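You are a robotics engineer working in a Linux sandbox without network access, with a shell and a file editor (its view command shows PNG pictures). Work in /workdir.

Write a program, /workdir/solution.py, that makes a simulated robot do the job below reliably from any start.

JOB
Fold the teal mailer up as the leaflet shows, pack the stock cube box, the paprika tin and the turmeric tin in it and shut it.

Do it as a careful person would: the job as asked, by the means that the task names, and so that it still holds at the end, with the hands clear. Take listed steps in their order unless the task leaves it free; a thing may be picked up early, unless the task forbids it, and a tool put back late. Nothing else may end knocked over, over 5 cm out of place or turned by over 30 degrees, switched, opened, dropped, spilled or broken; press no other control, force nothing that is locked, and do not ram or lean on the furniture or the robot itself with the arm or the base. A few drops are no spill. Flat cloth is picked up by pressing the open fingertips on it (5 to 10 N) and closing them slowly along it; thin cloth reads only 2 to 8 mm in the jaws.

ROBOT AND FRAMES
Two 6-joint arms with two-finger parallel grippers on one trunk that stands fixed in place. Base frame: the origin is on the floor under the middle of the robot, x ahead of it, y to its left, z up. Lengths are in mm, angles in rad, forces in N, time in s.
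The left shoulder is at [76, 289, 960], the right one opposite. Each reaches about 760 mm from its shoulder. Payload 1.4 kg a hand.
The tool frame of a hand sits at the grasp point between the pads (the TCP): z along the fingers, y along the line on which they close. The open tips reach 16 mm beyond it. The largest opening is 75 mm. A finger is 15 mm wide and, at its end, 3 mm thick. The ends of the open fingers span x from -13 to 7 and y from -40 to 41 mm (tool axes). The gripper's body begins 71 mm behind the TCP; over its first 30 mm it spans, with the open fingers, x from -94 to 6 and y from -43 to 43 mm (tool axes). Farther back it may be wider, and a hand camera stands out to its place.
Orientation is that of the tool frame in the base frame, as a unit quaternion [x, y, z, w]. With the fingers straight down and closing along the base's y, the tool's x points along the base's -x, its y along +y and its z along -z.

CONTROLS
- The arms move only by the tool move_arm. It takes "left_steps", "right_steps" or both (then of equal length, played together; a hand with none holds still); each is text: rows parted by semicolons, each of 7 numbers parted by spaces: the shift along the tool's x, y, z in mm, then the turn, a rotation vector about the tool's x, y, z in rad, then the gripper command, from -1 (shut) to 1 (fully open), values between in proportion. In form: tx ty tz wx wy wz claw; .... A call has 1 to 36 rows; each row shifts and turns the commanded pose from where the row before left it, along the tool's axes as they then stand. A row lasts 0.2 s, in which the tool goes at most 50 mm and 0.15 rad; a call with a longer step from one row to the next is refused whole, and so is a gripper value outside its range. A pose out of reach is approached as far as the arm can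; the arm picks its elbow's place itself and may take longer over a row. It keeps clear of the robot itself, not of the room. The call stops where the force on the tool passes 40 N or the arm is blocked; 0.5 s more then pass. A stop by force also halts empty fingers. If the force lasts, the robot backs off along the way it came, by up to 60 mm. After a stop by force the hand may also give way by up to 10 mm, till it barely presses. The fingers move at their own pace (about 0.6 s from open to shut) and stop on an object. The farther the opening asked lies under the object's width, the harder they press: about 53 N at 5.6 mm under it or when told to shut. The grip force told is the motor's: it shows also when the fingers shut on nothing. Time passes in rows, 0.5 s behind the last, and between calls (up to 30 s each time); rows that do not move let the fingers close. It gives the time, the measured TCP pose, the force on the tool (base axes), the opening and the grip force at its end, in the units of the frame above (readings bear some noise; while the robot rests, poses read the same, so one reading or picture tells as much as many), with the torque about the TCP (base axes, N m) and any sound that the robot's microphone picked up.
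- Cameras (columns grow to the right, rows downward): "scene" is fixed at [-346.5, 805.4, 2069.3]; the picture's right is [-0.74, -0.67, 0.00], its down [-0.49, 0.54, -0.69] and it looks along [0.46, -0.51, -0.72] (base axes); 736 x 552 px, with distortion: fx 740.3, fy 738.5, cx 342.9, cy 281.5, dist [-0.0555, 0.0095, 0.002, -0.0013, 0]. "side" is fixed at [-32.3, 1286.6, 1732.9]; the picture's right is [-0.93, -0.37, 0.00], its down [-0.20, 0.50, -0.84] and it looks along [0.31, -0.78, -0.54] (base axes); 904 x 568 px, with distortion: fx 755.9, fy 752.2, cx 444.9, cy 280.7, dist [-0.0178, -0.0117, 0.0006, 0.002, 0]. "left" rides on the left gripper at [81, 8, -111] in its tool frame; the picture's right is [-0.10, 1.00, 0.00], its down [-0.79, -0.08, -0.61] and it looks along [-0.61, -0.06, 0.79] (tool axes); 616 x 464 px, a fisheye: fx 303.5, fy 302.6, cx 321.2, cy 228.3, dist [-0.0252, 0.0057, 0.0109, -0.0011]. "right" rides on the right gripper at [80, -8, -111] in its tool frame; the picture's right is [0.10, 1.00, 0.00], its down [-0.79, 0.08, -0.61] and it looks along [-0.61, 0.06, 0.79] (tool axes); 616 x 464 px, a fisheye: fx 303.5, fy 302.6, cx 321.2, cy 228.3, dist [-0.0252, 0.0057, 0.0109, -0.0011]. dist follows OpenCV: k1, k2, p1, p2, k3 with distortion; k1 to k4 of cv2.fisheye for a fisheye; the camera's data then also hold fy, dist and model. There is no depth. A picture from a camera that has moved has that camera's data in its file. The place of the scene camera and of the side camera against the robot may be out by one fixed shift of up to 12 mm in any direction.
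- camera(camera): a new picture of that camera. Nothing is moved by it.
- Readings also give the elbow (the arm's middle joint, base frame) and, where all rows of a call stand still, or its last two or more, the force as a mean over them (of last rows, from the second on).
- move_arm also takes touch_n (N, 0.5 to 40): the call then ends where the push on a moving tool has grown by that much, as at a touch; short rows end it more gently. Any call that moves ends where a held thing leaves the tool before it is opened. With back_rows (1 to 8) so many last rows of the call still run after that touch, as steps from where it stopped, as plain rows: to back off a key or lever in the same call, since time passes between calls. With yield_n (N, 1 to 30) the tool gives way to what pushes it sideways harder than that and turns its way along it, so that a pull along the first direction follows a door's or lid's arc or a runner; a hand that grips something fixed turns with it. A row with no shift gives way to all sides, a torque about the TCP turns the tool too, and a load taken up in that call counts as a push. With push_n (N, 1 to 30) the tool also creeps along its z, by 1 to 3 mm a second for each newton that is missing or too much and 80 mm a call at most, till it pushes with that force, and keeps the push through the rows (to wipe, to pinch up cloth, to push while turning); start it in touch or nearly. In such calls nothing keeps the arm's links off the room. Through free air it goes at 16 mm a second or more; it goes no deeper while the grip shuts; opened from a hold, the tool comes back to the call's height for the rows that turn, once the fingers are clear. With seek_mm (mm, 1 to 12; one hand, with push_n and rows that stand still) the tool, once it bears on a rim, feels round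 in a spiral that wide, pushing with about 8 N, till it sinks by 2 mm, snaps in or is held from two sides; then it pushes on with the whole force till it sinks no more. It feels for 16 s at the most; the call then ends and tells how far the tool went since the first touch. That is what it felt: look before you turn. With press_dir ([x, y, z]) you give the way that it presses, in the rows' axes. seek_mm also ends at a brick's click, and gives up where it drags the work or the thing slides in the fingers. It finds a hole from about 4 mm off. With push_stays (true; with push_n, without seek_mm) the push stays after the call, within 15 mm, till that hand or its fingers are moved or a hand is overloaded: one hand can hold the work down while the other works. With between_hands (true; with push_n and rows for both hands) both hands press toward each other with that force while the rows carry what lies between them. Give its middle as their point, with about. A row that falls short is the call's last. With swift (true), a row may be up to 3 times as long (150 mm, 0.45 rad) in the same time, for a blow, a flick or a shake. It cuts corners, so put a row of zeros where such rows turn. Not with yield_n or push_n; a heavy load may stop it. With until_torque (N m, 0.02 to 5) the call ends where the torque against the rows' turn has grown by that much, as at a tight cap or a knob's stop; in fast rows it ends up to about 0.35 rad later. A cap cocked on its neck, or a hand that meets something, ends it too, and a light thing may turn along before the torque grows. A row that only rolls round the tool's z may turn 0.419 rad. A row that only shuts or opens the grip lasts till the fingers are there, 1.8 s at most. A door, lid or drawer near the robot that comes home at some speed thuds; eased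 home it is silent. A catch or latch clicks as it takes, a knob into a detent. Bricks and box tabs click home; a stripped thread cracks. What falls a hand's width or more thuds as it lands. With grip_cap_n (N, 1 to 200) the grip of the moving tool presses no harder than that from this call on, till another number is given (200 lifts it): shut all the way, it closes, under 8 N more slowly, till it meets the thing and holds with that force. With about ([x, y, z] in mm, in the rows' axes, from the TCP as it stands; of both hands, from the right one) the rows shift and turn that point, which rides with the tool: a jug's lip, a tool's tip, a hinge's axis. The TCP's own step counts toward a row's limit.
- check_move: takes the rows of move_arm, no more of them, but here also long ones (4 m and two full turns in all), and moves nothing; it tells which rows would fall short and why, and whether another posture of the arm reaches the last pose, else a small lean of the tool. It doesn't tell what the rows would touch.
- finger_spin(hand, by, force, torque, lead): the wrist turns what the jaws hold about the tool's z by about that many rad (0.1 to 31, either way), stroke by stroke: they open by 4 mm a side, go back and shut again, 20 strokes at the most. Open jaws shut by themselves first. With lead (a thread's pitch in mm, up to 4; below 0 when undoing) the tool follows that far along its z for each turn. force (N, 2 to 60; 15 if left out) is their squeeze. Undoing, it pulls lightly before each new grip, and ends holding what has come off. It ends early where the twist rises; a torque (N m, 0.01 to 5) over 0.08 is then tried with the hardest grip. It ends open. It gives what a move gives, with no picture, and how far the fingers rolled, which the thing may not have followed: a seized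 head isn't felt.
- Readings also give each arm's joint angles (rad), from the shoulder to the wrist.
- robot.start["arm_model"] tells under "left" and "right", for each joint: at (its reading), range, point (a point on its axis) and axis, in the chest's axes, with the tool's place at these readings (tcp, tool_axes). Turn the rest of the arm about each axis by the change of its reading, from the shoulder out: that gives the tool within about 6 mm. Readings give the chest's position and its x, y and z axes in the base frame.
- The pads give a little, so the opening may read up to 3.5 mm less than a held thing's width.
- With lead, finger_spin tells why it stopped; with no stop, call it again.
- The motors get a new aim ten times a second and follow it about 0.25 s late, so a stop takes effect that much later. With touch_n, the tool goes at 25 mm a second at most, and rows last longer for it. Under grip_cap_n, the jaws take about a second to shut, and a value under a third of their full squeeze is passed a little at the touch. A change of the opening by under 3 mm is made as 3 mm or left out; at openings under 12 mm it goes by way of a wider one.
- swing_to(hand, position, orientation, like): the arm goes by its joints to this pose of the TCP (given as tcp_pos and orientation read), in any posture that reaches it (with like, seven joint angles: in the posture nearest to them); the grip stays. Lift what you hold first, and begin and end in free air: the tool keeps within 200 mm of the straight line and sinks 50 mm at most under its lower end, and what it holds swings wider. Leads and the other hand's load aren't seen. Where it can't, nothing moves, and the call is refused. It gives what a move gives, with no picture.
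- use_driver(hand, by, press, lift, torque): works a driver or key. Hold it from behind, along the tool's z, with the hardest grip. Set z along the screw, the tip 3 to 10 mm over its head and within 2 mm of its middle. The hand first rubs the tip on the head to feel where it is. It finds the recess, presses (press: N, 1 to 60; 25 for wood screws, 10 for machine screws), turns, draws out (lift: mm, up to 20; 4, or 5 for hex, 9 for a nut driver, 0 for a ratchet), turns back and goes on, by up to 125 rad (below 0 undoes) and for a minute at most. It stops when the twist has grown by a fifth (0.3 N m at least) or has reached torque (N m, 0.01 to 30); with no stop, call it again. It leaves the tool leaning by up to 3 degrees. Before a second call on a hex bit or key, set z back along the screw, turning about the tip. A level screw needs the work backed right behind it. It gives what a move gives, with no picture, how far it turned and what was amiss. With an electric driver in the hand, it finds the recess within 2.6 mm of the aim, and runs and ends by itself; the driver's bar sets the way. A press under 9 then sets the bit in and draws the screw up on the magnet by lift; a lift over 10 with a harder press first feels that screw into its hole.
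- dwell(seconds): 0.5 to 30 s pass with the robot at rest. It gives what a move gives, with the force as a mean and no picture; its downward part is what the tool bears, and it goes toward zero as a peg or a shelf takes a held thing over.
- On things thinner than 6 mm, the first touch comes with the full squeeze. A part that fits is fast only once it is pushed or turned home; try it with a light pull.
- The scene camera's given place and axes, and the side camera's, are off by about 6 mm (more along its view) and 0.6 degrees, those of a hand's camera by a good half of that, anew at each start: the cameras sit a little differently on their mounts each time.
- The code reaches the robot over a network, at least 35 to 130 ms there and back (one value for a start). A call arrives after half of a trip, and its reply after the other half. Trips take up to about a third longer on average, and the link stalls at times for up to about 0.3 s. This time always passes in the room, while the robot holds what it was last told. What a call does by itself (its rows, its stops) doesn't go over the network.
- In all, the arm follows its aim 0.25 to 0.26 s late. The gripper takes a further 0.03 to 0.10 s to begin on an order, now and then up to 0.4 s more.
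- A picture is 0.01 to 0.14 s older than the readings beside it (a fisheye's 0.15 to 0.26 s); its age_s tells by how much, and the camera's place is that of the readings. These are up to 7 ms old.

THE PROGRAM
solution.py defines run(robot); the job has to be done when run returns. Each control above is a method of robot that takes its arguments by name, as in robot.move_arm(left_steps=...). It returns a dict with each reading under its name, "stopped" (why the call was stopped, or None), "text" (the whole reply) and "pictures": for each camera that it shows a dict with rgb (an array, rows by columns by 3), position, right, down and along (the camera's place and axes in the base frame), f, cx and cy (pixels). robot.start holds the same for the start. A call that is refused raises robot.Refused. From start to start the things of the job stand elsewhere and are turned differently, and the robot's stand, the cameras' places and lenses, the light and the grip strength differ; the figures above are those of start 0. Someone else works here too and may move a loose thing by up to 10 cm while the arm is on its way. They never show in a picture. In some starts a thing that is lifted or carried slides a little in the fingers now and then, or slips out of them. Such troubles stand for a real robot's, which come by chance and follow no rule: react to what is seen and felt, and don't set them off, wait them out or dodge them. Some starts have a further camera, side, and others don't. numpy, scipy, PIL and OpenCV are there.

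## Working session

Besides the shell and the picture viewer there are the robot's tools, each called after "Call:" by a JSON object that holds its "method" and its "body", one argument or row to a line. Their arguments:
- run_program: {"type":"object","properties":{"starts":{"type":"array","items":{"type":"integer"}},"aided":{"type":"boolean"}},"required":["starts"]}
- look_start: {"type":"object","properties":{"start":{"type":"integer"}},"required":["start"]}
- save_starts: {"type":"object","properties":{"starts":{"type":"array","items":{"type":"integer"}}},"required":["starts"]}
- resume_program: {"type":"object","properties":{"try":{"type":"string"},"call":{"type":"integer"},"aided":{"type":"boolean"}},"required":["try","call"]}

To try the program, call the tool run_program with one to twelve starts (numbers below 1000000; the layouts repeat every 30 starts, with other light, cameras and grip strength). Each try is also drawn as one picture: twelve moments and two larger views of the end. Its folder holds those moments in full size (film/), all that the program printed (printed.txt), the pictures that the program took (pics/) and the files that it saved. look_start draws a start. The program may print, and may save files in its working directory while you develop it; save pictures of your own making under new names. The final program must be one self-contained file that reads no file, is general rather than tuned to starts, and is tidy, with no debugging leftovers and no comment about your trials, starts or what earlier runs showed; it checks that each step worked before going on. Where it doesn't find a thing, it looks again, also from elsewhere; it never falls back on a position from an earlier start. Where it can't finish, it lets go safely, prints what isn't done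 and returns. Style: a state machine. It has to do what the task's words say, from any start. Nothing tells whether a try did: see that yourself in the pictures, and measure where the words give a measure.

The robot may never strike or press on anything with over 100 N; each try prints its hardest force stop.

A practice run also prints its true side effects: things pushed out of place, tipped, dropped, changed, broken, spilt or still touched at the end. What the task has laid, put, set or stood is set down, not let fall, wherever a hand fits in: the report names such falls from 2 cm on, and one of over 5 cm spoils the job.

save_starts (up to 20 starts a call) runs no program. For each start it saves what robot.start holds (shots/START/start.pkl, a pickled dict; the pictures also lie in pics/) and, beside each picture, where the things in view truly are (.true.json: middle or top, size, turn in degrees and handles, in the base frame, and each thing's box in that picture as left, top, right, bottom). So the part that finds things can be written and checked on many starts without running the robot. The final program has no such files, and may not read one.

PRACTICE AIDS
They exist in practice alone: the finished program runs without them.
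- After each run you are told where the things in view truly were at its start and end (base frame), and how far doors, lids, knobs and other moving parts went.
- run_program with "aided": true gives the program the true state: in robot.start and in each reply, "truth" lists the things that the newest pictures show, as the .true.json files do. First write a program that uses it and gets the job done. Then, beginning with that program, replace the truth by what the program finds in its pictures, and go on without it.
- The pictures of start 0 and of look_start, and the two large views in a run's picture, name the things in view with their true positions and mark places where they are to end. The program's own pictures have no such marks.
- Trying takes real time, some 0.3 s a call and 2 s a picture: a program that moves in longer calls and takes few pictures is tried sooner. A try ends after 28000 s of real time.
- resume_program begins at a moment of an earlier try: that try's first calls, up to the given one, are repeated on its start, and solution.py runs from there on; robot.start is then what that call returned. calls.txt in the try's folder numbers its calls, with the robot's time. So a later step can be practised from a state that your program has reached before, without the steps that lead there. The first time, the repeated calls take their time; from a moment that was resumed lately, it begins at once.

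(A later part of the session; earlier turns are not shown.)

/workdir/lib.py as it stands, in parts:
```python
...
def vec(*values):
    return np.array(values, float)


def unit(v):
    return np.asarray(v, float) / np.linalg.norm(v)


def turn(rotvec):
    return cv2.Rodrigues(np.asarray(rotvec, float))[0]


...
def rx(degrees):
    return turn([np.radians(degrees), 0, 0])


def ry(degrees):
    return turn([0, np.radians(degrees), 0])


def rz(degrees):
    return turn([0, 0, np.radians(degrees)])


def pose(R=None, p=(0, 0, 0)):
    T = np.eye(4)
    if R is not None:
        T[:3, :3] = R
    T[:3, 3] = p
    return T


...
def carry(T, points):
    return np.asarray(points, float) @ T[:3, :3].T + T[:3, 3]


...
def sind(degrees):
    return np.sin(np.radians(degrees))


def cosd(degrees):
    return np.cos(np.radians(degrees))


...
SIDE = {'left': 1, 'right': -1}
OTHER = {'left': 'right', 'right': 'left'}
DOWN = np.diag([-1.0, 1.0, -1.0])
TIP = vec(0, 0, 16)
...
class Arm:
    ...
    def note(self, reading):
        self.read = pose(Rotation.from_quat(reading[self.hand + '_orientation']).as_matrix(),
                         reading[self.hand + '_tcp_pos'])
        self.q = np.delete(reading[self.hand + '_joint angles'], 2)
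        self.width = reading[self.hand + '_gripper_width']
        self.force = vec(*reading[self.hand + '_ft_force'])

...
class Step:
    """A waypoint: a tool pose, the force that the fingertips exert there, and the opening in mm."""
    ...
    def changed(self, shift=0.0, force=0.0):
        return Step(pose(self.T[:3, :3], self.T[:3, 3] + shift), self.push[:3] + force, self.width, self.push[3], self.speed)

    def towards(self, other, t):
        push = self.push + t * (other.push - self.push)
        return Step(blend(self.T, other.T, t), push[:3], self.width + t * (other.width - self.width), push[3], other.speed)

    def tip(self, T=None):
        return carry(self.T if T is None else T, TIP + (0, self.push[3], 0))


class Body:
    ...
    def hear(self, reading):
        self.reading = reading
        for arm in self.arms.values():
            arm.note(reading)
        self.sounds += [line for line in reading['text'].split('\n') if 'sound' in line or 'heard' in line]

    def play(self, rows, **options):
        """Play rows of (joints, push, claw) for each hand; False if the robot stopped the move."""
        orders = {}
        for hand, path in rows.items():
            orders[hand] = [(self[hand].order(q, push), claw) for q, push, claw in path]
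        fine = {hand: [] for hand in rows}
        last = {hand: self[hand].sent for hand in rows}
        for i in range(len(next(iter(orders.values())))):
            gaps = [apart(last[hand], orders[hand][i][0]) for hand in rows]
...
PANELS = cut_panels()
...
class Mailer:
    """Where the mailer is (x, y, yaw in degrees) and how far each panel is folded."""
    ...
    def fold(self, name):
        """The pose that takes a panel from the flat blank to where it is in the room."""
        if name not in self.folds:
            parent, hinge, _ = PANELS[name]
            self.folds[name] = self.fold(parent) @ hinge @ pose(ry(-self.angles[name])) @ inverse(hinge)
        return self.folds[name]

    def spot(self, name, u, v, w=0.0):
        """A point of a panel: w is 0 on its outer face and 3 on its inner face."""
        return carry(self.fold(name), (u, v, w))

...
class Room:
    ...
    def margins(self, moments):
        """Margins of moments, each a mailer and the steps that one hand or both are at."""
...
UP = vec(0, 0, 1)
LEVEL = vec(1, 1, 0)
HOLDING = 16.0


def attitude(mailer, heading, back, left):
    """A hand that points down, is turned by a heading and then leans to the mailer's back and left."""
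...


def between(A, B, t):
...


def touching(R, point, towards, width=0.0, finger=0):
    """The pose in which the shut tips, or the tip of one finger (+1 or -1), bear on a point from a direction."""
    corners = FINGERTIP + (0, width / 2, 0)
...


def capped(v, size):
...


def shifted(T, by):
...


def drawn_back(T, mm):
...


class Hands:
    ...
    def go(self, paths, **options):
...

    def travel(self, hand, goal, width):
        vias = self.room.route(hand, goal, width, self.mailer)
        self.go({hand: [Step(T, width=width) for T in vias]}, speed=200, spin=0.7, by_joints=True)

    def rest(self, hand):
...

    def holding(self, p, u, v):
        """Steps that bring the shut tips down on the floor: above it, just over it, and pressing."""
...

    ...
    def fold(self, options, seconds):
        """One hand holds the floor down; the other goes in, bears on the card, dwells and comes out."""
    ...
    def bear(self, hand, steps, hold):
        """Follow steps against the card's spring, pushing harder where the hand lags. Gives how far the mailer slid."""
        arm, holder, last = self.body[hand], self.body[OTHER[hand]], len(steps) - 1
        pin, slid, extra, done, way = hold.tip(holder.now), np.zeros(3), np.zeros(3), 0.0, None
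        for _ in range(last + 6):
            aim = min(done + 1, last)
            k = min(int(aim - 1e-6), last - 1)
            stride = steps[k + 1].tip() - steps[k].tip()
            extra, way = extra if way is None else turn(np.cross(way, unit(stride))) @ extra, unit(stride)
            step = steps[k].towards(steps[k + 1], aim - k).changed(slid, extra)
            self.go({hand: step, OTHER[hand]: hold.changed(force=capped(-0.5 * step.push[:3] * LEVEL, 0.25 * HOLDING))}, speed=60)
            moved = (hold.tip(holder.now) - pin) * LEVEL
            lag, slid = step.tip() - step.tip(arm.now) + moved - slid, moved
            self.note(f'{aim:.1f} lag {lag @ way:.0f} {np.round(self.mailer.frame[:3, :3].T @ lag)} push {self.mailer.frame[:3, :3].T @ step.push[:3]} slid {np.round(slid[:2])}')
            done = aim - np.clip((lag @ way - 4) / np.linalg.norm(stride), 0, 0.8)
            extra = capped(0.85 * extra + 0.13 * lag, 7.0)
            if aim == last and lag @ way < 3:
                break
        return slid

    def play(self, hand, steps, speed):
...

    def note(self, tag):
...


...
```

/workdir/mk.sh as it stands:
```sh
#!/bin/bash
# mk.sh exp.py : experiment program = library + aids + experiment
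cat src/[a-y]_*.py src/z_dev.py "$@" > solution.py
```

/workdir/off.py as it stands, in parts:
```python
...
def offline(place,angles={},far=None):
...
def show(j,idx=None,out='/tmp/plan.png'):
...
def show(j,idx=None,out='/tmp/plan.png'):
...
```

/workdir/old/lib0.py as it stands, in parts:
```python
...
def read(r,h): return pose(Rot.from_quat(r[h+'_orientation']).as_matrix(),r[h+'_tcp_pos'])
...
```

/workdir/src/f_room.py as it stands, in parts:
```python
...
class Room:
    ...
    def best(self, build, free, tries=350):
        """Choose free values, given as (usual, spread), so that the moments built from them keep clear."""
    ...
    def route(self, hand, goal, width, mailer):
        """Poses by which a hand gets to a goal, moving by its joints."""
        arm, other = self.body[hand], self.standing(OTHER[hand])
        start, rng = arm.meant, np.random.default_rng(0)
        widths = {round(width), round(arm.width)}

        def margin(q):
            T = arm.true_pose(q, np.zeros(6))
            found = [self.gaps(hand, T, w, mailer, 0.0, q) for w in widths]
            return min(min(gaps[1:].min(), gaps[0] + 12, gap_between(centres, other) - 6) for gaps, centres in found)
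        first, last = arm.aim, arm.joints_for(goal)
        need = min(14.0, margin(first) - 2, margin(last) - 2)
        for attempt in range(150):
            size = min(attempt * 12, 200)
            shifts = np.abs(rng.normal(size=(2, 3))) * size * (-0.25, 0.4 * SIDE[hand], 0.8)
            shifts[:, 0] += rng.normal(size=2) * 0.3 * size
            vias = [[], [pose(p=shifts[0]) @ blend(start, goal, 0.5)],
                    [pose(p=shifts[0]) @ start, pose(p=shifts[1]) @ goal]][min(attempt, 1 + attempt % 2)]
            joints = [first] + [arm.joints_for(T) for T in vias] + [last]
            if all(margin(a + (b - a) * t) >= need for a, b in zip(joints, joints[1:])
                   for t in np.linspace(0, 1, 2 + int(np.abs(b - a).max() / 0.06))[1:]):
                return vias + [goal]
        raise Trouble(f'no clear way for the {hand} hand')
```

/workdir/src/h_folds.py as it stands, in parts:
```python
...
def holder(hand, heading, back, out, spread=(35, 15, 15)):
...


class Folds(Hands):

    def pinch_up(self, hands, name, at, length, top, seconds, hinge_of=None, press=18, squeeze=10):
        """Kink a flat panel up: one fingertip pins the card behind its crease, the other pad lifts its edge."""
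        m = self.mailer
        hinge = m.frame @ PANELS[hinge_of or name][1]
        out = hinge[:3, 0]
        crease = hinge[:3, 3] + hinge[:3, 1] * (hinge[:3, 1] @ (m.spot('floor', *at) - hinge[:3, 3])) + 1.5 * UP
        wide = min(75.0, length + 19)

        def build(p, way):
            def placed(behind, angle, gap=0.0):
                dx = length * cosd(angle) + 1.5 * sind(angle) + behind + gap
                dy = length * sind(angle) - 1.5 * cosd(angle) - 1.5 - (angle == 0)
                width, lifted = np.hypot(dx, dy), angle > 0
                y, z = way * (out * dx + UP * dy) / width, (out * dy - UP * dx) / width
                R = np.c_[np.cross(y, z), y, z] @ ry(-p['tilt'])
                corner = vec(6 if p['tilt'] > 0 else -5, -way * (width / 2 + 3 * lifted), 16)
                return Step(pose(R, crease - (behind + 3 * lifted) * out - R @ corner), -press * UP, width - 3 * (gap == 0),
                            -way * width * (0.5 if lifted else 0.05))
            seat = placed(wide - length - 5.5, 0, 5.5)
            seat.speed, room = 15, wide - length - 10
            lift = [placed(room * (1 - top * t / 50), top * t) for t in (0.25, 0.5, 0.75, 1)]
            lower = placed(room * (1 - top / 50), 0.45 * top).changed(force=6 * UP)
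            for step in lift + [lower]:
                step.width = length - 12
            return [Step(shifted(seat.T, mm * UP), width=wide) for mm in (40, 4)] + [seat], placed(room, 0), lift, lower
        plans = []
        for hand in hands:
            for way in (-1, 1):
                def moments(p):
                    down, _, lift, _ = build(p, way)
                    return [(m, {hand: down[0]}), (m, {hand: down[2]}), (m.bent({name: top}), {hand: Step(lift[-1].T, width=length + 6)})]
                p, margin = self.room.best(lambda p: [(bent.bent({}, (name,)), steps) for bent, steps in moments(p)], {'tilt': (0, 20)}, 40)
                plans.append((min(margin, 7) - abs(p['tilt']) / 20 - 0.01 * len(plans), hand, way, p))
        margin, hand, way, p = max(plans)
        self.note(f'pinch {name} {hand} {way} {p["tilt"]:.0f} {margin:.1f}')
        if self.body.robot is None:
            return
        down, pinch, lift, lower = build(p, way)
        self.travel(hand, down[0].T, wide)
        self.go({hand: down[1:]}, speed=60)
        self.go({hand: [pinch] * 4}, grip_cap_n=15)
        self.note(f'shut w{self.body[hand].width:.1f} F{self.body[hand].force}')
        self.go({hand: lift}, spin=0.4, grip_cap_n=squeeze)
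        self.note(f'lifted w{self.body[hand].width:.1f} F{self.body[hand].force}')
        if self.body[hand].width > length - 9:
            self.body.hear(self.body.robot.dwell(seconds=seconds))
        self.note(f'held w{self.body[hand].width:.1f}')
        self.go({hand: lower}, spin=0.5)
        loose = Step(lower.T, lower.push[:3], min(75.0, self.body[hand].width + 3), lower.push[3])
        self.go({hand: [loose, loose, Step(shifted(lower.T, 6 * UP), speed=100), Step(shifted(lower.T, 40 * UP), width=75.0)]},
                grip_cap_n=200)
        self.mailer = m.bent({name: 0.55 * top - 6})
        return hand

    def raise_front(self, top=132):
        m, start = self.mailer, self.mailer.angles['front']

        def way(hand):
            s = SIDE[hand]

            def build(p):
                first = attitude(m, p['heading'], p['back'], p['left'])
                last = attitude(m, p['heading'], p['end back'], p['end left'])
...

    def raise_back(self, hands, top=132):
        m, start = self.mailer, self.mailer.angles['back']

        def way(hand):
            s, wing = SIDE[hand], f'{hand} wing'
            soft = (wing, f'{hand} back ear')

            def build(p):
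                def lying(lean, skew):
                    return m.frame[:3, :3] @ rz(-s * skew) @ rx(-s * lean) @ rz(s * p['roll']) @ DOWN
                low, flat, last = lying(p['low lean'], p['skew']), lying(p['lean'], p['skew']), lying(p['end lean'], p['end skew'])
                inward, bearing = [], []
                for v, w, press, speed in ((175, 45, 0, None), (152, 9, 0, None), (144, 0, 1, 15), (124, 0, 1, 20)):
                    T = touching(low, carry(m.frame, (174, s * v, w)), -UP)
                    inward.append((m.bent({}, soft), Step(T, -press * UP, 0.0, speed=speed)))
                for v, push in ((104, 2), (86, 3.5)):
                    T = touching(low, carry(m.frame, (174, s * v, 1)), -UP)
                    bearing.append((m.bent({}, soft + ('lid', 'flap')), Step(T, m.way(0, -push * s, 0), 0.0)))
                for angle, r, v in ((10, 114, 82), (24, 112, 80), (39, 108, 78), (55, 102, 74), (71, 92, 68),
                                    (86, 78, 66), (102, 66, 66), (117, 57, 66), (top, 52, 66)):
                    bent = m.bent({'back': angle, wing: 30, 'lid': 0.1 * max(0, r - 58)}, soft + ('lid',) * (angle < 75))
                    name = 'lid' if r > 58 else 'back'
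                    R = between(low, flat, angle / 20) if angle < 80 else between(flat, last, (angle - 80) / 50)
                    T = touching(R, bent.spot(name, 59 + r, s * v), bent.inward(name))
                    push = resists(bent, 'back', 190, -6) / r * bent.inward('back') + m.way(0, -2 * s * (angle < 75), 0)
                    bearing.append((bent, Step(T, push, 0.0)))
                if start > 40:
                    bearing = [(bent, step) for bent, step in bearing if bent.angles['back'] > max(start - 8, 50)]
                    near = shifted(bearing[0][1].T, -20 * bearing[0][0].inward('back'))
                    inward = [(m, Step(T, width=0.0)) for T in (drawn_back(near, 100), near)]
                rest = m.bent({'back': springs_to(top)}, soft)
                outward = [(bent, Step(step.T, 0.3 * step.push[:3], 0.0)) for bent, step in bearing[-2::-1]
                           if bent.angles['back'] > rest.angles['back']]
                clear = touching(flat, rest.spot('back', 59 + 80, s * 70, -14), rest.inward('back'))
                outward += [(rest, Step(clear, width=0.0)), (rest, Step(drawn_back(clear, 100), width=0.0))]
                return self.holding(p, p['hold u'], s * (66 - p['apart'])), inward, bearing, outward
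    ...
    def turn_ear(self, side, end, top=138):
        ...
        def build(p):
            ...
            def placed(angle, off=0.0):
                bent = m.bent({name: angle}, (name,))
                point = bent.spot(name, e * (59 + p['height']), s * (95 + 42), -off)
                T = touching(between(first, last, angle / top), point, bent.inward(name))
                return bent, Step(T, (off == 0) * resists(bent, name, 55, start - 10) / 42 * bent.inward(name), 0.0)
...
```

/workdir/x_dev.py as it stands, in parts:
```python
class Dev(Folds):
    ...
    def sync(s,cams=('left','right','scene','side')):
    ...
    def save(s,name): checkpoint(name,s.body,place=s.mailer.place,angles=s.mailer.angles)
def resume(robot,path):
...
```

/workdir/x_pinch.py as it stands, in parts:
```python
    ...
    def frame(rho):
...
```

View /tmp/v.png

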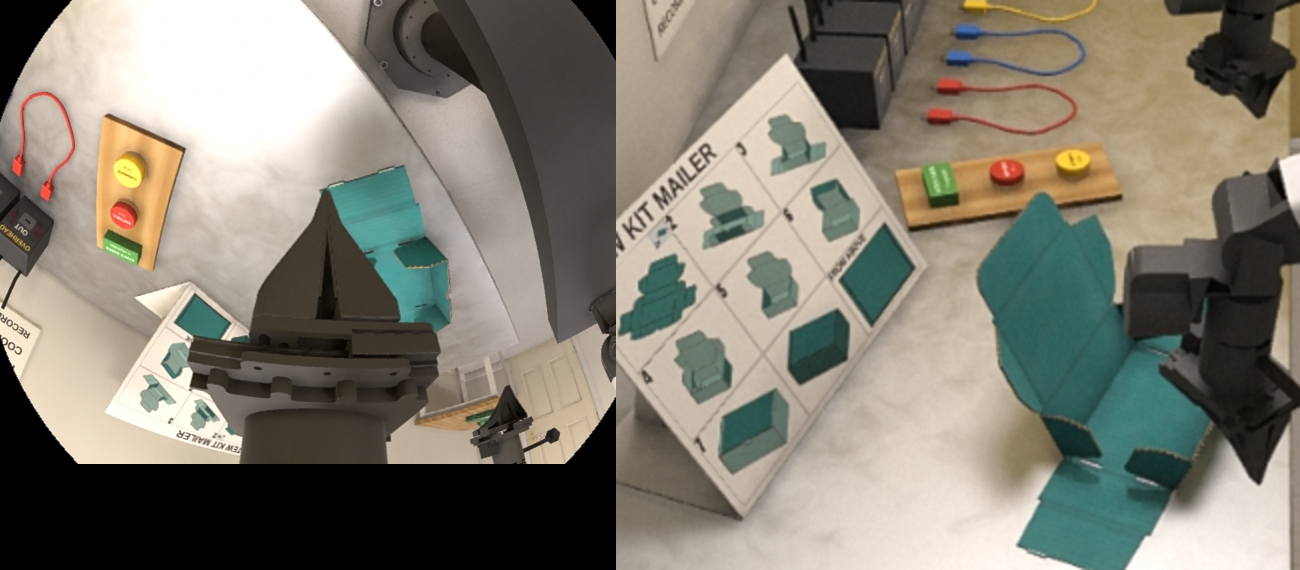

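```bash
cd /workdir; python3 - <<'E'
p='src/h_folds.py';s=open(p).read()
s=s.replace("seconds, hinge_of=None, press","seconds, press")
s=s.replace('''        hinge = m.frame @ PANELS[hinge_of or name][1]
        out = hinge[:3, 0]
        crease = hinge[:3, 3] + hinge[:3, 1] * (hinge[:3, 1] @ (m.spot('floor', *at) - hinge[:3, 3])) + 1.5 * UP
''','''        out, crease = m.way(*PANELS[name][1][:3, 0]), m.spot('floor', *at, 3.0)
''')
s=s.replace("grip_cap_n=200","grip_cap_n=GRIP")
s+='''
    def roll_side(self, side):
        m, s = self.mailer, SIDE[side]
        outer, top, inner = (f'{side} {part}' for part in ('outer', 'top', 'inner'))
        soft = (outer, top, inner, f'{side} front ear', f'{side} back ear')
        kink = m.angles[top] + m.angles[inner]

        def shaped(up, over):
            return m.bent({outer: up, top: over / 2, inner: over / 2}, soft)

        def build(p):
            def lying(lean, tilt):
                return m.frame[:3, :3] @ rx(-s * lean) @ ry(tilt) @ DOWN
            low, u, inward, bearing = lying(p['lean'], p['low tilt']), p['u'], [], []
            for v, w, press, speed in ((255, 45, 0, None), (232, 8, 0, None), (224, 0, 1, 15), (205, 0, 1, 20)):
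                T = touching(low, carry(m.frame, (u, s * v, w)), -UP)
                inward.append((m.bent({}, soft), Step(T, -press * UP, 0.0, speed=speed)))
            for up, over, lean in ((3, kink + 3, 1), (15, kink + 6, 1), (30, kink + 9, 1), (45, kink + 11, 0.9),
                                   (60, kink + 13, 0.7), (75, kink + 15, 0.4), (88, kink + 18, 0)):
                bent = shaped(up, over)
                R = between(lying(40, p['tilt']), low, lean)
                T = touching(R, bent.spot(inner, u, s * (163.2 + 38)), bent.inward(inner))
                bearing.append((bent, Step(T, min(2.5, 1 + up / 15) * bent.inward(inner), 0.0)))
            for over, lean, r, gap in ((kink + 20, 38, 38, 12), (62, 30, 38, 8), (80, 22, 38, 5), (98, 15, 39, 3), (116, 8, 40, 2),
                                       (134, 3, 42, 1), (150, 0, 44, 0), (166, 0, 44, 0), (180, 0, 44, -6)):
                bent, R = shaped(90, over), lying(lean, p['tilt'])
                point = bent.spot(inner, u, s * (163.2 + r))
                width = min(75, (99.7 + gap - (point - m.frame[:3, 3]) @ m.way(0, s, 0)) / cosd(lean))
                T = touching(R, point, bent.inward(inner), width, -s)
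                bearing.append((bent, Step(T, m.way(0, -2.5 * s, -4 * sind(over)), width, -s * width / 2)))
            done = shaped(90, 180)
            T = pose(R, done.spot('floor', u, s * 94.7, 16) - R @ TIP)
            outward = [(done, Step(T, width=26.0))] * 2 + [(done, Step(drawn_back(T, 75), width=26.0))]
            return self.holding(p, p['hold u'], -s * p['apart']), inward, bearing, outward
        self.fold([(side, build, {'lean': (55, 6), 'low tilt': (-5, 15), 'tilt': (-15, 12), 'u': (0, 6), 'hold u': (0, 10),
                                  'apart': (25, 15), **holder(OTHER[side], -70, -11, 22)})], 3)
'''
open(p,'w').write(s)
p='src/g_hands.py';s=open(p).read()
s=s.replace("HOLDING = 16.0","HOLDING = 16.0\nGRIP = 25.0")
s=s.replace("speed=200, spin=0.7, by_joints=True)","speed=200, spin=0.7, by_joints=True, grip_cap_n=GRIP)")
s=s.replace("slid {np.round(slid[:2])}')","slid {np.round(slid[:2])} w{arm.width:.0f}/{step.width:.0f}')")
open(p,'w').write(s)
E
cat src/[a-y]_*.py > lib.py
cat > /tmp/t.py <<'E'
exec(open('off.py').read())
for pl,B in (((393,110,-18),64),((420,60,10),82)):
  j=offline(pl,{'back':B,'front':B,'left wing':26,**{f'{h} {e} ear':80 for h in SIDE for e in('front','back')}})
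  for side in ('left','right'):
        j.pinch_up([side],side+' inner',(0,159.7*SIDE[side]),59.3,45,3)
        j.mailer=j.mailer.bent({side+' top':10,side+' inner':10})
        t=time.time();j.roll_side(side);print(time.time()-t);show(j,[3,11,14,17] if B==64 else None)
E
python3 /tmp/t.py | cut -c1-170
```

```text
   pinch left inner left 1 0 -11.2
   plan left 10.4 lean=41 low tilt=-16 tilt=-26 u=-5 hold u=-6 apart=51 hold heading=54 hold back=-15 hold left=-16
1.833251953125
   pinch right inner right 1 -36 -10.9
   plan right 10.9 lean=52 low tilt=-2 tilt=-19 u=3 hold u=-5 apart=28 hold heading=-37 hold back=-17 hold left=24
1.1978724002838135
   pinch left inner left 1 41 -11.6
   plan left 11.0 lean=46 low tilt=-24 tilt=-38 u=-3 hold u=-4 apart=35 hold heading=92 hold back=-7 hold left=-32
2.235778570175171
   pinch right inner right -1 16 -11.7
   plan right 9.1 lean=54 low tilt=-6 tilt=-28 u=-3 hold u=5 apart=34 hold heading=-87 hold back=-14 hold left=34
1.61195969581604
```

View /tmp/plan.png

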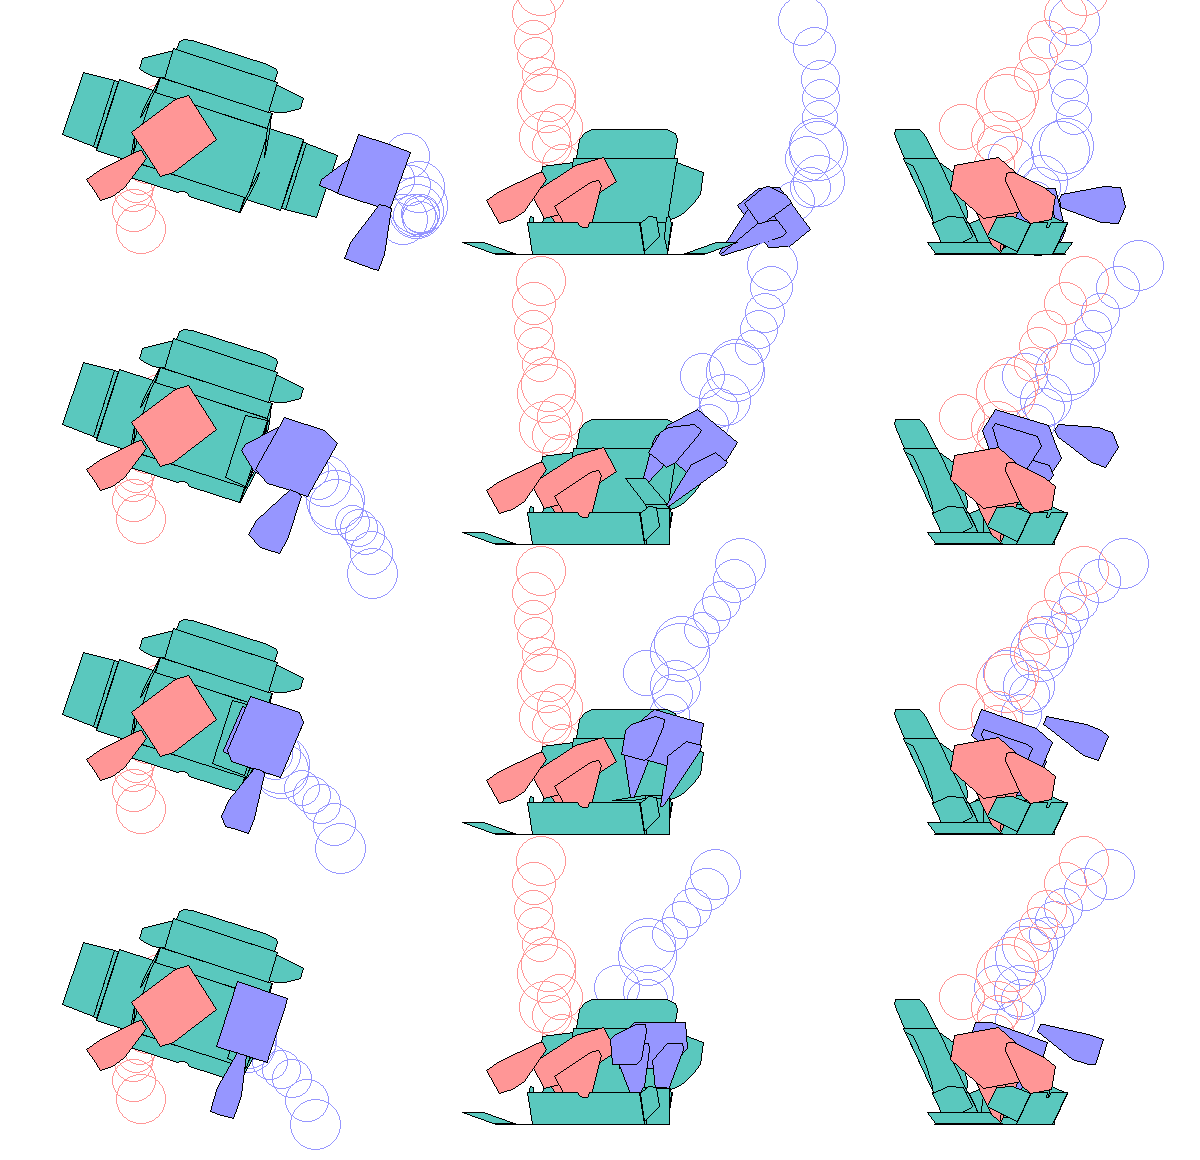

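```bash
cd /workdir; python3 - <<'E'
p='src/h_folds.py';s=open(p).read()
s=s.replace("""                plans.append((min(margin, 7) - abs(p['tilt']) / 20 - 0.01 * len(plans), hand, way, p))
        margin, hand, way, p = max(plans)""","""                plans.append((min(margin, 7) - abs(p['tilt']) / 20 - 0.01 * len(plans), hand, way, p, moments(p)))
        margin, hand, way, p, self.moments = max(plans)""")
open(p,'w').write(s)
E
cat src/[a-y]_*.py > lib.py
cat > /tmp/t.py <<'E'
exec(open('off.py').read())
for pl,B in (((393,110,-18),64),):
  j=offline(pl,{'back':B,'front':B,'left wing':26,**{f'{h} {e} ear':80 for h in SIDE for e in('front','back')}})
  for side in ('left','right'):
        j.pinch_up([side],side+' inner',(0,159.7*SIDE[side]),59.3,45,3);show(j,[1,2])
E
python3 /tmp/t.py | cut -c1-170
```

```text
   pinch left inner left 1 0 -11.2
   2 l:card=-11
   pinch right inner right 1 -36 -10.9
   1 r:trunk=-7 r:table=5 r:card=4
   2 r:table=1 r:card=-9
```

```bash
cd /workdir; python3 - <<'E'
p='src/h_folds.py';s=open(p).read()
a=s.index("    def pinch_up");b=s.index("        self.note(f'pinch")
s=s[:a]+'''    def pinch_up(self, hands, name, spots, length, top, seconds, press=18, squeeze=10):
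        """Kink a flat panel up: one fingertip pins the card behind its crease, the other pad lifts its edge."""
        m = self.mailer
        out, wide = m.way(*PANELS[name][1][:3, 0]), min(75.0, length + 19)

        def build(spot, way, tilt):
            def placed(behind, angle, gap=0.0):
                dx = length * cosd(angle) + 1.5 * sind(angle) + behind + gap
                dy = length * sind(angle) - 1.5 * cosd(angle) - 1.5 - (angle == 0)
                width, lifted = np.hypot(dx, dy), angle > 0
                y, z = way * (out * dx + UP * dy) / width, (out * dy - UP * dx) / width
                R = np.c_[np.cross(y, z), y, z] @ ry(-tilt)
                corner = vec(6 if tilt > 0 else -5, -way * (width / 2 + 3 * lifted), 16)
                return Step(pose(R, m.spot('floor', *spot, 3.0) - (behind + 3 * lifted) * out - R @ corner), -press * UP,
                            width - 3 * (gap == 0), -way * width * (0.5 if lifted else 0.05))
            seat = placed(wide - length - 5.5, 0, 5.5)
            seat.speed, room = 15, wide - length - 10
            lift = [placed(room * (1 - top * t / 50), top * t) for t in (0.25, 0.5, 0.75, 1)]
            lower = placed(room * (1 - top / 50), 0.45 * top).changed(force=6 * UP)
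            for step in lift + [lower]:
                step.width = length - 12
            return [Step(shifted(seat.T, mm * UP), width=wide) for mm in (40, 4)] + [seat], placed(room, 0), lift, lower
        plans, flat, kinked = [], m.bent({}, (name,)), m.bent({name: top}, (name,))
        for hand, spot, way, tilt in product(hands, spots, (-1, 1), (0, -10, 10, -20, 20, -30, 30)):
            down, _, lift, _ = build(spot, way, tilt)
            moments = [(flat, {hand: down[0]}), (flat, {hand: down[2]}), (kinked, {hand: Step(lift[-1].T, width=length + 6)})]
            margin = self.room.margins(moments).min()
            plans.append((min(margin, 7) - abs(tilt) / 8 - 0.005 * len(plans), hand, (spot, way, tilt), moments))
        margin, hand, p, self.moments = max(plans)
'''+s[b:]
s=s.replace("""self.note(f'pinch {name} {hand} {way} {p["tilt"]:.0f} {margin:.1f}')""","self.note(f'pinch {name} {hand} {p} {margin:.1f}')").replace("build(p, way)","build(*p)")
open(p,'w').write(s)
p='src/a_geom.py';s=open(p).read()
s="from itertools import product\n\n"+s
open(p,'w').write(s)
E
cat src/[a-y]_*.py > lib.py
cat > /tmp/t.py <<'E'
exec(open('off.py').read())
for pl,B in (((393,110,-18),64),((420,60,10),82)):
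  j=offline(pl,{'back':B,'front':B,'left wing':26,**{f'{h} {e} ear':80 for h in SIDE for e in('front','back')}})
  for side in ('left','right'):
        j.pinch_up([side],side+' inner',[(u,159.7*SIDE[side]) for u in (0,-18,-36,18)],59.3,36,3);show(j,[1,2])
E
python3 /tmp/t.py | cut -c1-170
cat > e.py <<'E'
def run(robot):
    j=resume(robot,'039_start11/ck_rightback.pkl');j.mailer=j.mailer.bent({'back':63})
    side='right'
    j.pinch_up([side],side+' inner',[(u,159.7*SIDE[side]) for u in (0,-18,-36,18)],59.3,36,3);j.rest(side);j.sync();j.save('kink')
    j.roll_side(side);j.rest('left');j.rest('right');j.sync();j.save('rolled')
E
./mk.sh x_dev.py e.py
```

```text
   pinch left inner left ((-36, 159.7), 1, -10) -11.8
   2 l:card=-10
   pinch right inner right ((-18, -159.7), 1, -20) -9.4
   1 r:trunk=-5
   2 r:card=-7
   pinch left inner left ((-36, 159.7), 1, 0) -10.2
   2 l:card=-10
   pinch right inner right ((0, -159.7), -1, 20) -9.2
   2 r:card=-7
```

Call:
{"method": "resume_program", "body": {
  "try": "039_start11",
  "call": 211,
  "aided": true
}}

```text
start 11: the program ran to its end; ended at 474 s after 47 calls; force stops 0; side effects: none; picture: runs/040_start11/film.png
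truly, at the start (base frame, mm): teal mailer middle [364.0, 84.0, 741.0], turned -96.0 degrees; stock cube box middle [683.0, -249.0, 762.0], turned -71.0 degrees; teal mailer inside top [368.0, 84.0, 743.0], turned -96.0 degrees; paprika tin middle [603.0, -277.0, 762.0], turned -71.0 degrees; turmeric tin middle [523.0, -305.0, 762.0], turned -71.0 degrees; teal mailer front wall middle [277.0, 93.0, 741.0], turned to 0.0 degrees (shut 90.0, open 0.0); teal mailer right front ear middle [265.0, -27.0, 741.0], turned to -0.0 degrees (shut 90.0, open 0.0); teal mailer right outer wall middle [351.0, -43.0, 741.0], turned to -0.0 degrees (shut 90.0, open 0.0); teal mailer right wall top middle [347.0, -75.0, 741.0], turned to 0.0 degrees (shut 90.0, open 0.0); teal mailer right inner wall middle [344.0, -107.0, 741.0], turned to 0.0 degrees (shut 90.0, open 0.0); teal mailer left front ear middle [290.0, 214.0, 741.0], turned to -0.0 degrees (shut 90.0, open 0.0); teal mailer back wall middle [452.0, 75.0, 741.0], turned to -0.0 degrees (shut 90.0, open 0.0); teal mailer right back ear middle [437.0, -45.0, 741.0], turned to 0.0 degrees (shut 90.0, open 0.0); teal mailer left outer wall middle [377.0, 211.0, 741.0], turned to -0.0 degrees (shut 90.0, open 0.0); teal mailer left wall top middle [381.0, 243.0, 741.0], turned to 0.0 degrees (shut 90.0, open 0.0); teal mailer left back ear middle [463.0, 195.0, 741.0], turned to 0.0 degrees (shut 90.0, open 0.0)
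truly, at the end (base frame, mm): teal mailer middle [392.0, 105.0, 741.0], turned -108.0 degrees; stock cube box middle [683.0, -249.0, 762.0], turned -71.0 degrees; teal mailer inside top [396.0, 104.0, 743.0], turned -108.0 degrees; paprika tin middle [603.0, -277.0, 762.0], turned -71.0 degrees; turmeric tin middle [523.0, -305.0, 762.0], turned -71.0 degrees; teal mailer left front ear middle [381.0, 214.0, 777.0], turned to 79.7 degrees (shut 90.0, open 0.0); teal mailer right inner wall middle [354.0, -10.0, 817.0], turned to 63.1 degrees (shut 90.0, open 0.0); teal mailer right wall top middle [350.0, -24.0, 791.0], turned to 8.0 degrees (shut 90.0, open 0.0); teal mailer right lid wing middle [461.0, -32.0, 847.0], turned to 0.1 degrees (shut 90.0, open 0.0); teal mailer left inner wall middle [452.0, 287.0, 742.0], turned to -0.0 degrees (shut 90.0, open 0.0); teal mailer left wall top middle [442.0, 257.0, 742.0], turned to -0.0 degrees (shut 90.0, open 0.0); teal mailer right outer wall middle [356.0, -5.0, 765.0], turned to 52.6 degrees (shut 90.0, open 0.0); teal mailer left outer wall middle [432.0, 226.0, 742.0], turned to 0.1 degrees (shut 90.0, open 0.0); teal mailer right front ear middle [318.0, 24.0, 777.0], turned to 78.3 degrees (shut 90.0, open 0.0); teal mailer right back ear middle [406.0, -4.0, 778.0], turned to 81.3 degrees (shut 90.0, open 0.0); teal mailer front wall middle [326.0, 127.0, 768.0], turned to 68.8 degrees (shut 90.0, open 0.0)
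truly, parts that move: teal mailer front wall turns from 90 (shut) to 0 (open) degrees: 0 at the start, 0 to 77.2 on the way, 68.8 at the end; teal mailer right front ear turns from 90 (shut) to 0 (open) degrees: -0 at the start, -0 to 134.1 on the way, 78.3 at the end; teal mailer right outer wall turns from 90 (shut) to 0 (open) degrees: -0 at the start, -0.2 to 96.4 on the way, 52.6 at the end; teal mailer right wall top turns from 90 (shut) to 0 (open) degrees: 0 at the start, -0.1 to 21.9 on the way, 8 at the end; teal mailer right inner wall turns from 90 (shut) to 0 (open) degrees: 0 at the start, 0 to 106.7 on the way, 63.1 at the end; teal mailer left front ear turns from 90 (shut) to 0 (open) degrees: -0 at the start, -0 to 136.7 on the way, 79.7 at the end; teal mailer back wall turns from 90 (shut) to 0 (open) degrees: -0 at the start, -0 to 81.9 on the way, 65 at the end; teal mailer right back ear turns from 90 (shut) to 0 (open) degrees: 0 at the start, -0.6 to 139.1 on the way, 81.3 at the end
B=104.2 oR=96.3 tR=14.9 iR=34.0 
   10.0 lag -1 [-1. -6. -2.] push [ 0.2  1.3 -3.7] slid [-0. -1.] w54/52 M(392,104,741,-18,t0) F=69.2 B=63.5 eLF=79.7 eRF=107.4 eLB=82.1 eRB=105.3 oR=96.4 tR=21.3 iR=47.2 
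   11.0 lag -2 [-0. -3.  1.] push [ 0.1  0.8 -3.7] slid [ 0. -0.] w51/50 M(392,104,741,-18,t0) F=69.0 B=63.5 eLF=79.7 eRF=104.4 eLB=82.1 eRB=103.2 oR=95.3 tR=21.9 iR=73.1 
   12.0 lag 5 [-0. -5. -5.] push [ 0.1  0.9 -2.7] slid [ 0. -0.] w48/46 M(392,104,741,-18,t0) F=68.9 B=63.6 eLF=79.7 eRF=103.3 eLB=82.1 eRB=102.0 oR=94.9 tR=19.8 iR=83.9 
   12.9 lag 16 [  0.  -7. -14.] push [ 0.1  0.6 -2.3] slid [ 0. -0.] w42/41 M(392,104,741,-18,t0) F=68.9 B=63.8 eLF=79.7 eRF=103.4 eLB=82.1 eRB=100.9 oR=94.9 tR=12.4 iR=94.3 
   13.1 lag 18 [ -1.  -7. -17.] push [ 0.1 -0.3 -3.3] slid [ 0. -0.] w41/39 M(392,104,741,-18,t0) F=68.9 B=64.0 eLF=79.7 eRF=102.0 eLB=82.1 eRB=99.7 oR=94.5 tR=9.8 iR=98.7 
   13.3 lag 19 [ -1.  -7. -18.] push [-0.  -0.8 -5.3] slid [ 0. -1.] w40/38 M(392,104,741,-18,t0) F=68.8 B=64.1 eLF=79.7 eRF=100.4 eLB=82.1 eRB=98.5 oR=93.9 tR=9.5 iR=100.9 
   13.5 lag 19 [ -1.  -6. -19.] push [-0.2 -1.2 -7. ] slid [ 0. -1.] w39/36 M(392,104,741,-18,t0) F=68.8 B=64.2 eLF=79.7 eRF=98.8 eLB=82.1 eRB=97.2 oR=93.4 tR=9.5 iR=102.7 
   13.7 lag 22 [ -1.  -7. -22.] push [-0.3 -1.2 -8.2] slid [ 1. -0.] w38/34 M(392,104,741,-18,t0) F=68.7 B=64.2 eLF=79.7 eRF=96.3 eLB=82.1 eRB=95.3 oR=92.6 tR=9.3 iR=104.4 
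   13.9 lag 23 [ -0.  -7. -23.] push [-0.3 -0.7 -8.3] slid [ 0. -1.] w37/32 M(392,104,741,-18,t0) F=68.7 B=64.3 eLF=79.7 eRF=95.5 eLB=82.1 eRB=94.6 oR=92.3 tR=9.1 iR=105.5 
   14.1 lag 19 [ -2.  -7. -24.] push [-0.2 -2.6 -6.6] slid [ 0. -1.] w37/30 M(392,104,741,-18,t0) F=68.7 B=64.3 eLF=79.7 eRF=95.3 eLB=82.1 eRB=94.5 oR=92.3 tR=9.3 iR=105.3 
   14.3 lag 20 [ -2.  -8. -26.] push [-0.3 -1.7 -7.3] slid [ 0. -1.] w37/28 M(392,104,741,-18,t0) F=68.8 B=64.4 eLF=79.7 eRF=95.0 eLB=82.1 eRB=94.2 oR=92.1 tR=9.2 iR=105.4 
   14.5 lag 22 [ -2.  -9. -27.] push [-0.4 -0.9 -7.6] slid [ 0. -1.] w37/26 M(392,104,741,-18,t0) F=68.8 B=64.5 eLF=79.7 eRF=94.4 eLB=82.1 eRB=93.7 oR=91.9 tR=8.8 iR=106.1 
   14.7 lag 23 [ -1. -10. -28.] push [-0.4 -0.5 -7.6] slid [ 0. -1.] w37/24 M(392,104,741,-18,t0) F=68.8 B=64.5 eLF=79.7 eRF=94.1 eLB=82.1 eRB=93.5 oR=91.8 tR=8.7 iR=106.2 
   held M(392,104,741,-18,t0) F=68.8 B=64.9 eLF=79.7 eRF=93.7 eLB=82.1 eRB=93.1 oR=91.7 tR=8.6 iR=106.7 
STATE (391.7,105.1,-18.3) F=69 B=63 eLF=80 eRF=78 eLB=80 eRB=81 oR=53 tR=8 iR=63 wL=26
CHECKPOINT rolled call 258
```

```bash
cd /workdir; sed -e 's/M(.*,t0)//' -e 's/eLF=[0-9.]* //' -e 's/eLB=[0-9.]* //' runs/040_start11/printed.txt | cut -c1-170 | head -19
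```

```text
   pinch right inner right ((0, -159.7), 1, -30) -8.2  F=69.4 eRF=78.3 eRB=81.3 
   shut w63.0 F[-3.2 -2.1 17.9]  F=69.4 B=63.4 eRF=78.2 eRB=81.2 
   lifted w57.5 F[-1.  -1.6 15.2]  F=69.5 B=63.4 eRF=92.7 eRB=81.2 tR=9.8 iR=29.2 
   held w57.5  F=69.5 B=63.4 eRF=92.7 eRB=81.2 tR=8.0 iR=31.3 
STATE (391.4,104.6,-18.1) F=70 B=63 eRF=78 eRB=81 iR=14 wL=26
CHECKPOINT kink call 223
   plan right 12.5 lean=52 low tilt=-2 tilt=-19 u=3 hold u=-5 apart=28 hold heading=-37 hold back=-17 hold left=24  F=69.5 eRF=78.3 eRB=81.1 iR=13.8 
   moved  F=69.5 B=63.4 eRF=78.2 eRB=81.1 iR=14.0 
   1.0 lag 1 [1. 2. 0.] push [-0.   0.4  1.1] slid [0. 0.] w0/0  F=69.5 B=63.4 eRF=78.2 eRB=81.1 oR=4.3 tR=4.6 iR=18.9 
   2.0 lag -5 [ 1. -4. -4.] push [0.2 1.4 1.7] slid [-1. -1.] w0/0  F=69.5 B=63.4 eRF=78.2 eRB=81.1 oR=14.9 tR=7.4 iR=22.3 
   3.0 lag -2 [-0.  0. -2.] push [0.2 1.6 1.1] slid [-0. -0.] w0/0  F=69.5 B=63.4 eRF=78.2 eRB=81.1 oR=27.4 tR=7.4 iR=22.0 
   4.0 lag -1 [-1. -0. -1.] push [0.2 1.9 0.3] slid [-0. -0.] w0/0  F=69.5 B=63.4 eRF=78.2 eRB=81.1 oR=41.4 tR=8.3 iR=23.3 
   5.0 lag -1 [ 2. -1. -0.] push [-0.   1.9 -0.3] slid [-0. -0.] w0/0  F=69.5 B=63.4 eRF=78.2 eRB=81.1 oR=57.0 tR=8.3 iR=23.3 
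   6.0 lag 2 [0. 2. 1.] push [ 0.2  1.7 -0.8] slid [ 0. -1.] w0/0  F=69.5 B=63.4 eRF=81.7 eRB=81.1 oR=71.5 tR=8.2 iR=23.2 
   7.0 lag 0 [1. 0. 3.] push [ 0.2  1.8 -1.1] slid [ 0. -0.] w0/0  F=69.5 B=63.4 eRF=88.9 eRB=88.7 oR=88.4 tR=7.5 iR=22.1 
   8.0 lag -2 [-0. -4. -3.] push [ 0.3  2.5 -1.7] slid [ 0. -0.] w46/45  F=69.5 B=63.4 eRF=92.4 eRB=92.6 oR=91.2 tR=8.3 iR=24.0 
   9.0 lag -2 [ 0. -6. -3.] push [ 0.2  2.  -3.3] slid [ 0. -1.] w54/53  F=69.4 B=63.5 eRF=107.5 eRB=104.2 oR=96.3 tR=14.9 iR=34.0 
   10.0 lag -1 [-1. -6. -2.] push [ 0.2  1.3 -3.7] slid [-0. -1.] w54/52  F=69.2 B=63.5 eRF=107.4 eRB=105.3 oR=96.4 tR=21.3 iR=47.2 
   11.0 lag -2 [-0. -3.  1.] push [ 0.1  0.8 -3.7] slid [ 0. -0.] w51/50  F=69.0 B=63.5 eRF=104.4 eRB=103.2 oR=95.3 tR=21.9 iR=73.1 
```

```bash
cd /workdir; python3 - <<'E'
p='src/g_hands.py';s=open(p).read()
a=s.index("    def travel");b=s.index("    def play")
s=s[:a]+'''    def follow(self, hand, vias, width):
        self.go({hand: [Step(T, width=width) for T in vias]}, speed=200, spin=0.7, by_joints=True, grip_cap_n=GRIP)

    def travel(self, hand, goal, width):
        vias = self.room.route(hand, goal, width, self.mailer)
        self.follow(hand, vias, width)
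        return vias

    def rest(self, hand):
        s, (x, y, _) = SIDE[hand], self.mailer.place
        place = vec(290, s * max(s * y + 250, 200), 930)
        return self.travel(hand, pose(rz(-45 * s) @ ry(-5) @ DOWN, place), 0.0)

    def holding(self, p, u, v):
        """Steps that bring the shut tips down on the floor: above it, just over it, and pressing."""
        m = self.mailer
        R = attitude(m, p['hold heading'], p['hold back'], p['hold left'])
        T = touching(R, m.spot('floor', u, v, 3.0), -UP)
        return [Step(shifted(drawn_back(T, 50), 8 * UP), width=0.0), Step(shifted(T, 4 * UP), width=0.0, speed=70),
                Step(T, -HOLDING * UP, width=0.0, speed=25)]

    def plan(self, options):
        """Of several ways to fold, each a hand, a builder of paths and its free values, the one that keeps clearest."""
        found = []
        for hand, build, free in options:
            def moments(p):
                down, inward, bearing, alone, outward = build(p)
                path, other = inward + bearing + outward, OTHER[hand]
                return ([(m, {hand: step, other: down[2 * (0 < k < len(path) - 1)]}) for k, (m, step) in enumerate(path)]
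                        + [(m, {hand: step}) for m, step in alone])
            p, margin = self.room.best(moments, free)
            found.append((margin, hand, build(p), p, moments(p)))
            if margin > 6:
                break
        margin, hand, paths, p, self.moments = max(found, key=lambda way: way[0])
        self.note(f'plan {hand} {margin:.1f} ' + ' '.join(f'{k}={v:.0f}' for k, v in p.items()))
        return hand, paths

    def fold(self, options, seconds):
        """One hand holds the floor down; the other goes in, bears on the card, dwells and comes out.
        For a last stretch that the bearing hand does alone, the holding hand steps out of the card's way."""
        hand, (down, inward, bearing, alone, outward) = self.plan(options)
        if self.body.robot is None:
            return
        other = OTHER[hand]
        self.travel(other, down[0].T, 0.0)
        self.travel(hand, inward[0][1].T, inward[0][1].width)
        self.go({other: down[1:]})
        self.play(hand, [step for _, step in inward[1:]], 50)
        slid = self.bear(hand, [step for _, step in inward[-1:] + bearing], down[2])
        down, alone = [step.changed(slid) for step in down], [step.changed(slid) for _, step in alone]
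        if alone:
            self.mailer = Mailer(self.mailer.place + slid, bearing[-1][0].angles)
            self.go({hand: alone[0]})
            self.go({other: down[1::-1]})
            self.note('let go')
            vias = self.rest(other)
            self.bear(hand, alone)
        self.body.hear(self.body.robot.dwell(seconds=seconds))
        self.note('held')
        if alone:
            self.go({hand: alone[::-1]}, speed=60)
            self.follow(other, vias[-2::-1] + [down[0].T], 0.0)
            self.go({other: down[1:]})
            self.note('back')
        self.go({hand: [step.changed(slid) for _, step in outward], other: down[2]}, speed=70)
        self.go({other: down[1::-1]})
        self.mailer = Mailer(outward[-1][0].place + slid, outward[-1][0].angles)

    def bear(self, hand, steps, hold=None):
        """Follow steps against the card's spring, pushing harder where the hand lags. Gives how far the mailer slid."""
        arm, holder, last = self.body[hand], self.body[OTHER[hand]], len(steps) - 1
        pin, slid, extra, done, way = hold and hold.tip(holder.now), np.zeros(3), np.zeros(3), 0.0, None
        for _ in range(last + 6):
            aim = min(done + 1, last)
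            k = min(int(aim - 1e-6), last - 1)
            stride = steps[k + 1].tip() - steps[k].tip()
            extra, way = extra if way is None else turn(np.cross(way, unit(stride))) @ extra, unit(stride)
            step = steps[k].towards(steps[k + 1], aim - k).changed(slid, extra)
            counter = capped(-0.5 * step.push[:3] * LEVEL, 0.25 * HOLDING)
            self.go({hand: step, OTHER[hand]: hold.changed(force=counter)} if hold else {hand: step}, speed=60)
            moved = (hold.tip(holder.now) - pin) * LEVEL if hold else slid
            lag, slid = step.tip() - step.tip(arm.now) + moved - slid, moved
            self.note(f'{aim:.1f} lag {lag @ way:.0f} {np.round(self.mailer.frame[:3, :3].T @ lag)} push {self.mailer.frame[:3, :3].T @ step.push[:3]} slid {np.round(slid[:2])} w{arm.width:.0f}/{step.width:.0f}')
            done = aim - np.clip((lag @ way - 4) / np.linalg.norm(stride), 0, 0.8)
            extra = capped(0.85 * extra + 0.13 * lag, 7.0)
            if aim == last and lag @ way < 3:
                break
        return slid

'''+s[b:]
open(p,'w').write(s)
p='src/h_folds.py';s=open(p).read()
s=s.replace("inward, bearing, outward\n","inward, bearing, [], outward\n")
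s=s.replace("s * (66 - p['apart'])), inward, bearing, [], outward","s * (66 - p['apart'])), inward, bearing, alone, outward")
s=s.replace("def raise_back(self, hands, top=132)","def raise_back(self, hands, top=156)")
s=s.replace("(117, 57, 66), (top, 52, 66)):","(117, 57, 66), (132, 52, 66)):")
s=s.replace('''                if start > 40:
                    bearing =''','''                alone = []
                for angle in np.linspace(133, top, 3):
                    bent = m.bent({'back': angle, wing: 30}, soft)
                    T = touching(last, bent.spot('back', 59 + 51, s * 66), bent.inward('back'))
                    alone.append((bent, Step(T, m.way(-1, 0, 6.5 / cosd(angle)), 0.0)))
                if start > 40:
                    bearing =''')
s=s.replace("def raise_front(self, top=132)","def raise_front(self, top=154)")
s=s.replace('''e * (59 + p['height']), s * (95 + 42), -off)''','''e * (59 + np.interp(angle, (80, top), (p['height'], 14))), s * (95 + 42), -off)''')
open(p,'w').write(s)
p='src/f_room.py';s=open(p).read()
s=s.replace("shifts[:, 0] += rng.normal(size=2) * 0.3 * size","shifts += rng.normal(size=(2, 3)) * 0.3 * size")
s=s.replace("(-0.25, 0.4 * SIDE[hand], 0.8)","(-0.25, 0.4 * SIDE[hand], 0.8) * rng.uniform(0, 2, 3)")
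open(p,'w').write(s)
E
cat src/[a-y]_*.py > lib.py
cat > /tmp/t.py <<'E'
exec(open('off.py').read())
for pl in ((376,95,-6.6),(420,60,10)):
  j=offline(pl,{'left wing':18});t=time.time();j.raise_back(['left']);print(time.time()-t);show(j)
  j=offline(pl,{'left wing':26,'back':90,'front':12});t=time.time();j.raise_front();print(time.time()-t);show(j)
E
python3 /tmp/t.py | cut -c1-190
```

```text
   plan left -1.6 low lean=52 lean=75 skew=-19 roll=-1 end lean=63 end skew=15 hold u=3 apart=31 hold heading=97 hold back=-47 hold left=-12
9.589935302734375
   11 l:card=-2
   12 l:card=3
   13 l:card=5
   14 l:card=7 r:card=1
   15 l:card=5
   16 l:card=3
   17 l:card=7
   19 l:card=8
   20 l:card=7
   21 l:card=7
   plan right -2.4 heading=91 back=-37 left=-4 end back=-37 end left=-31 v=-23 hold u=20 apart=61 hold heading=-79 hold back=-15 hold left=43
19.306018114089966
   0 l:card=3 r:trunk=-2
   1 l:card=4
   2 l:card=4 r:trunk=2
   3 l:card=4 r:card=6 arms=-2
   4 l:card=4
   5 l:card=4
   6 l:card=4
   7 l:card=4
   8 l:card=4
   9 l:card=4
   10 l:card=4
   11 l:card=-2
   12 l:card=2
   13 l:card=2
   14 l:card=2 arms=3
   15 l:card=2
   16 l:card=2
   17 l:card=-2
   18 l:card=4
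   19 l:card=4
   20 l:card=3
   plan left 0.5 low lean=51 lean=68 skew=-1 roll=2 end lean=47 end skew=10 hold u=5 apart=16 hold heading=94 hold back=-48 hold left=-10
9.400981664657593
   11 l:card=0
   12 l:card=7
   14 r:card=1
   16 l:card=7
   plan left -8.4 heading=-87 back=-36 left=1 end back=-47 end left=12 v=37 hold u=12 apart=25 hold heading=92 hold back=4 hold left=-43
19.822346687316895
   0 r:card=-7
   1 r:card=-8
   2 r:card=-8
   3 l:card=4 r:card=-8 arms=4
   4 l:card=6 r:card=-8
   5 l:card=6 r:card=-8 arms=3
   6 l:card=7 r:card=-8 arms=-3
   7 r:card=-8 arms=-1
   8 r:card=-8 arms=6
   9 r:card=-8
   10 r:card=-8
   11 r:card=-8
   12 r:card=-8 arms=6
   13 r:card=-8 arms=2
   14 r:card=-8 arms=0
   15 r:card=-8 arms=2
   16 r:card=-8 arms=7
   17 r:card=-8
   18 r:card=-8
   19 r:card=-8 arms=6
   20 r:card=-7
```

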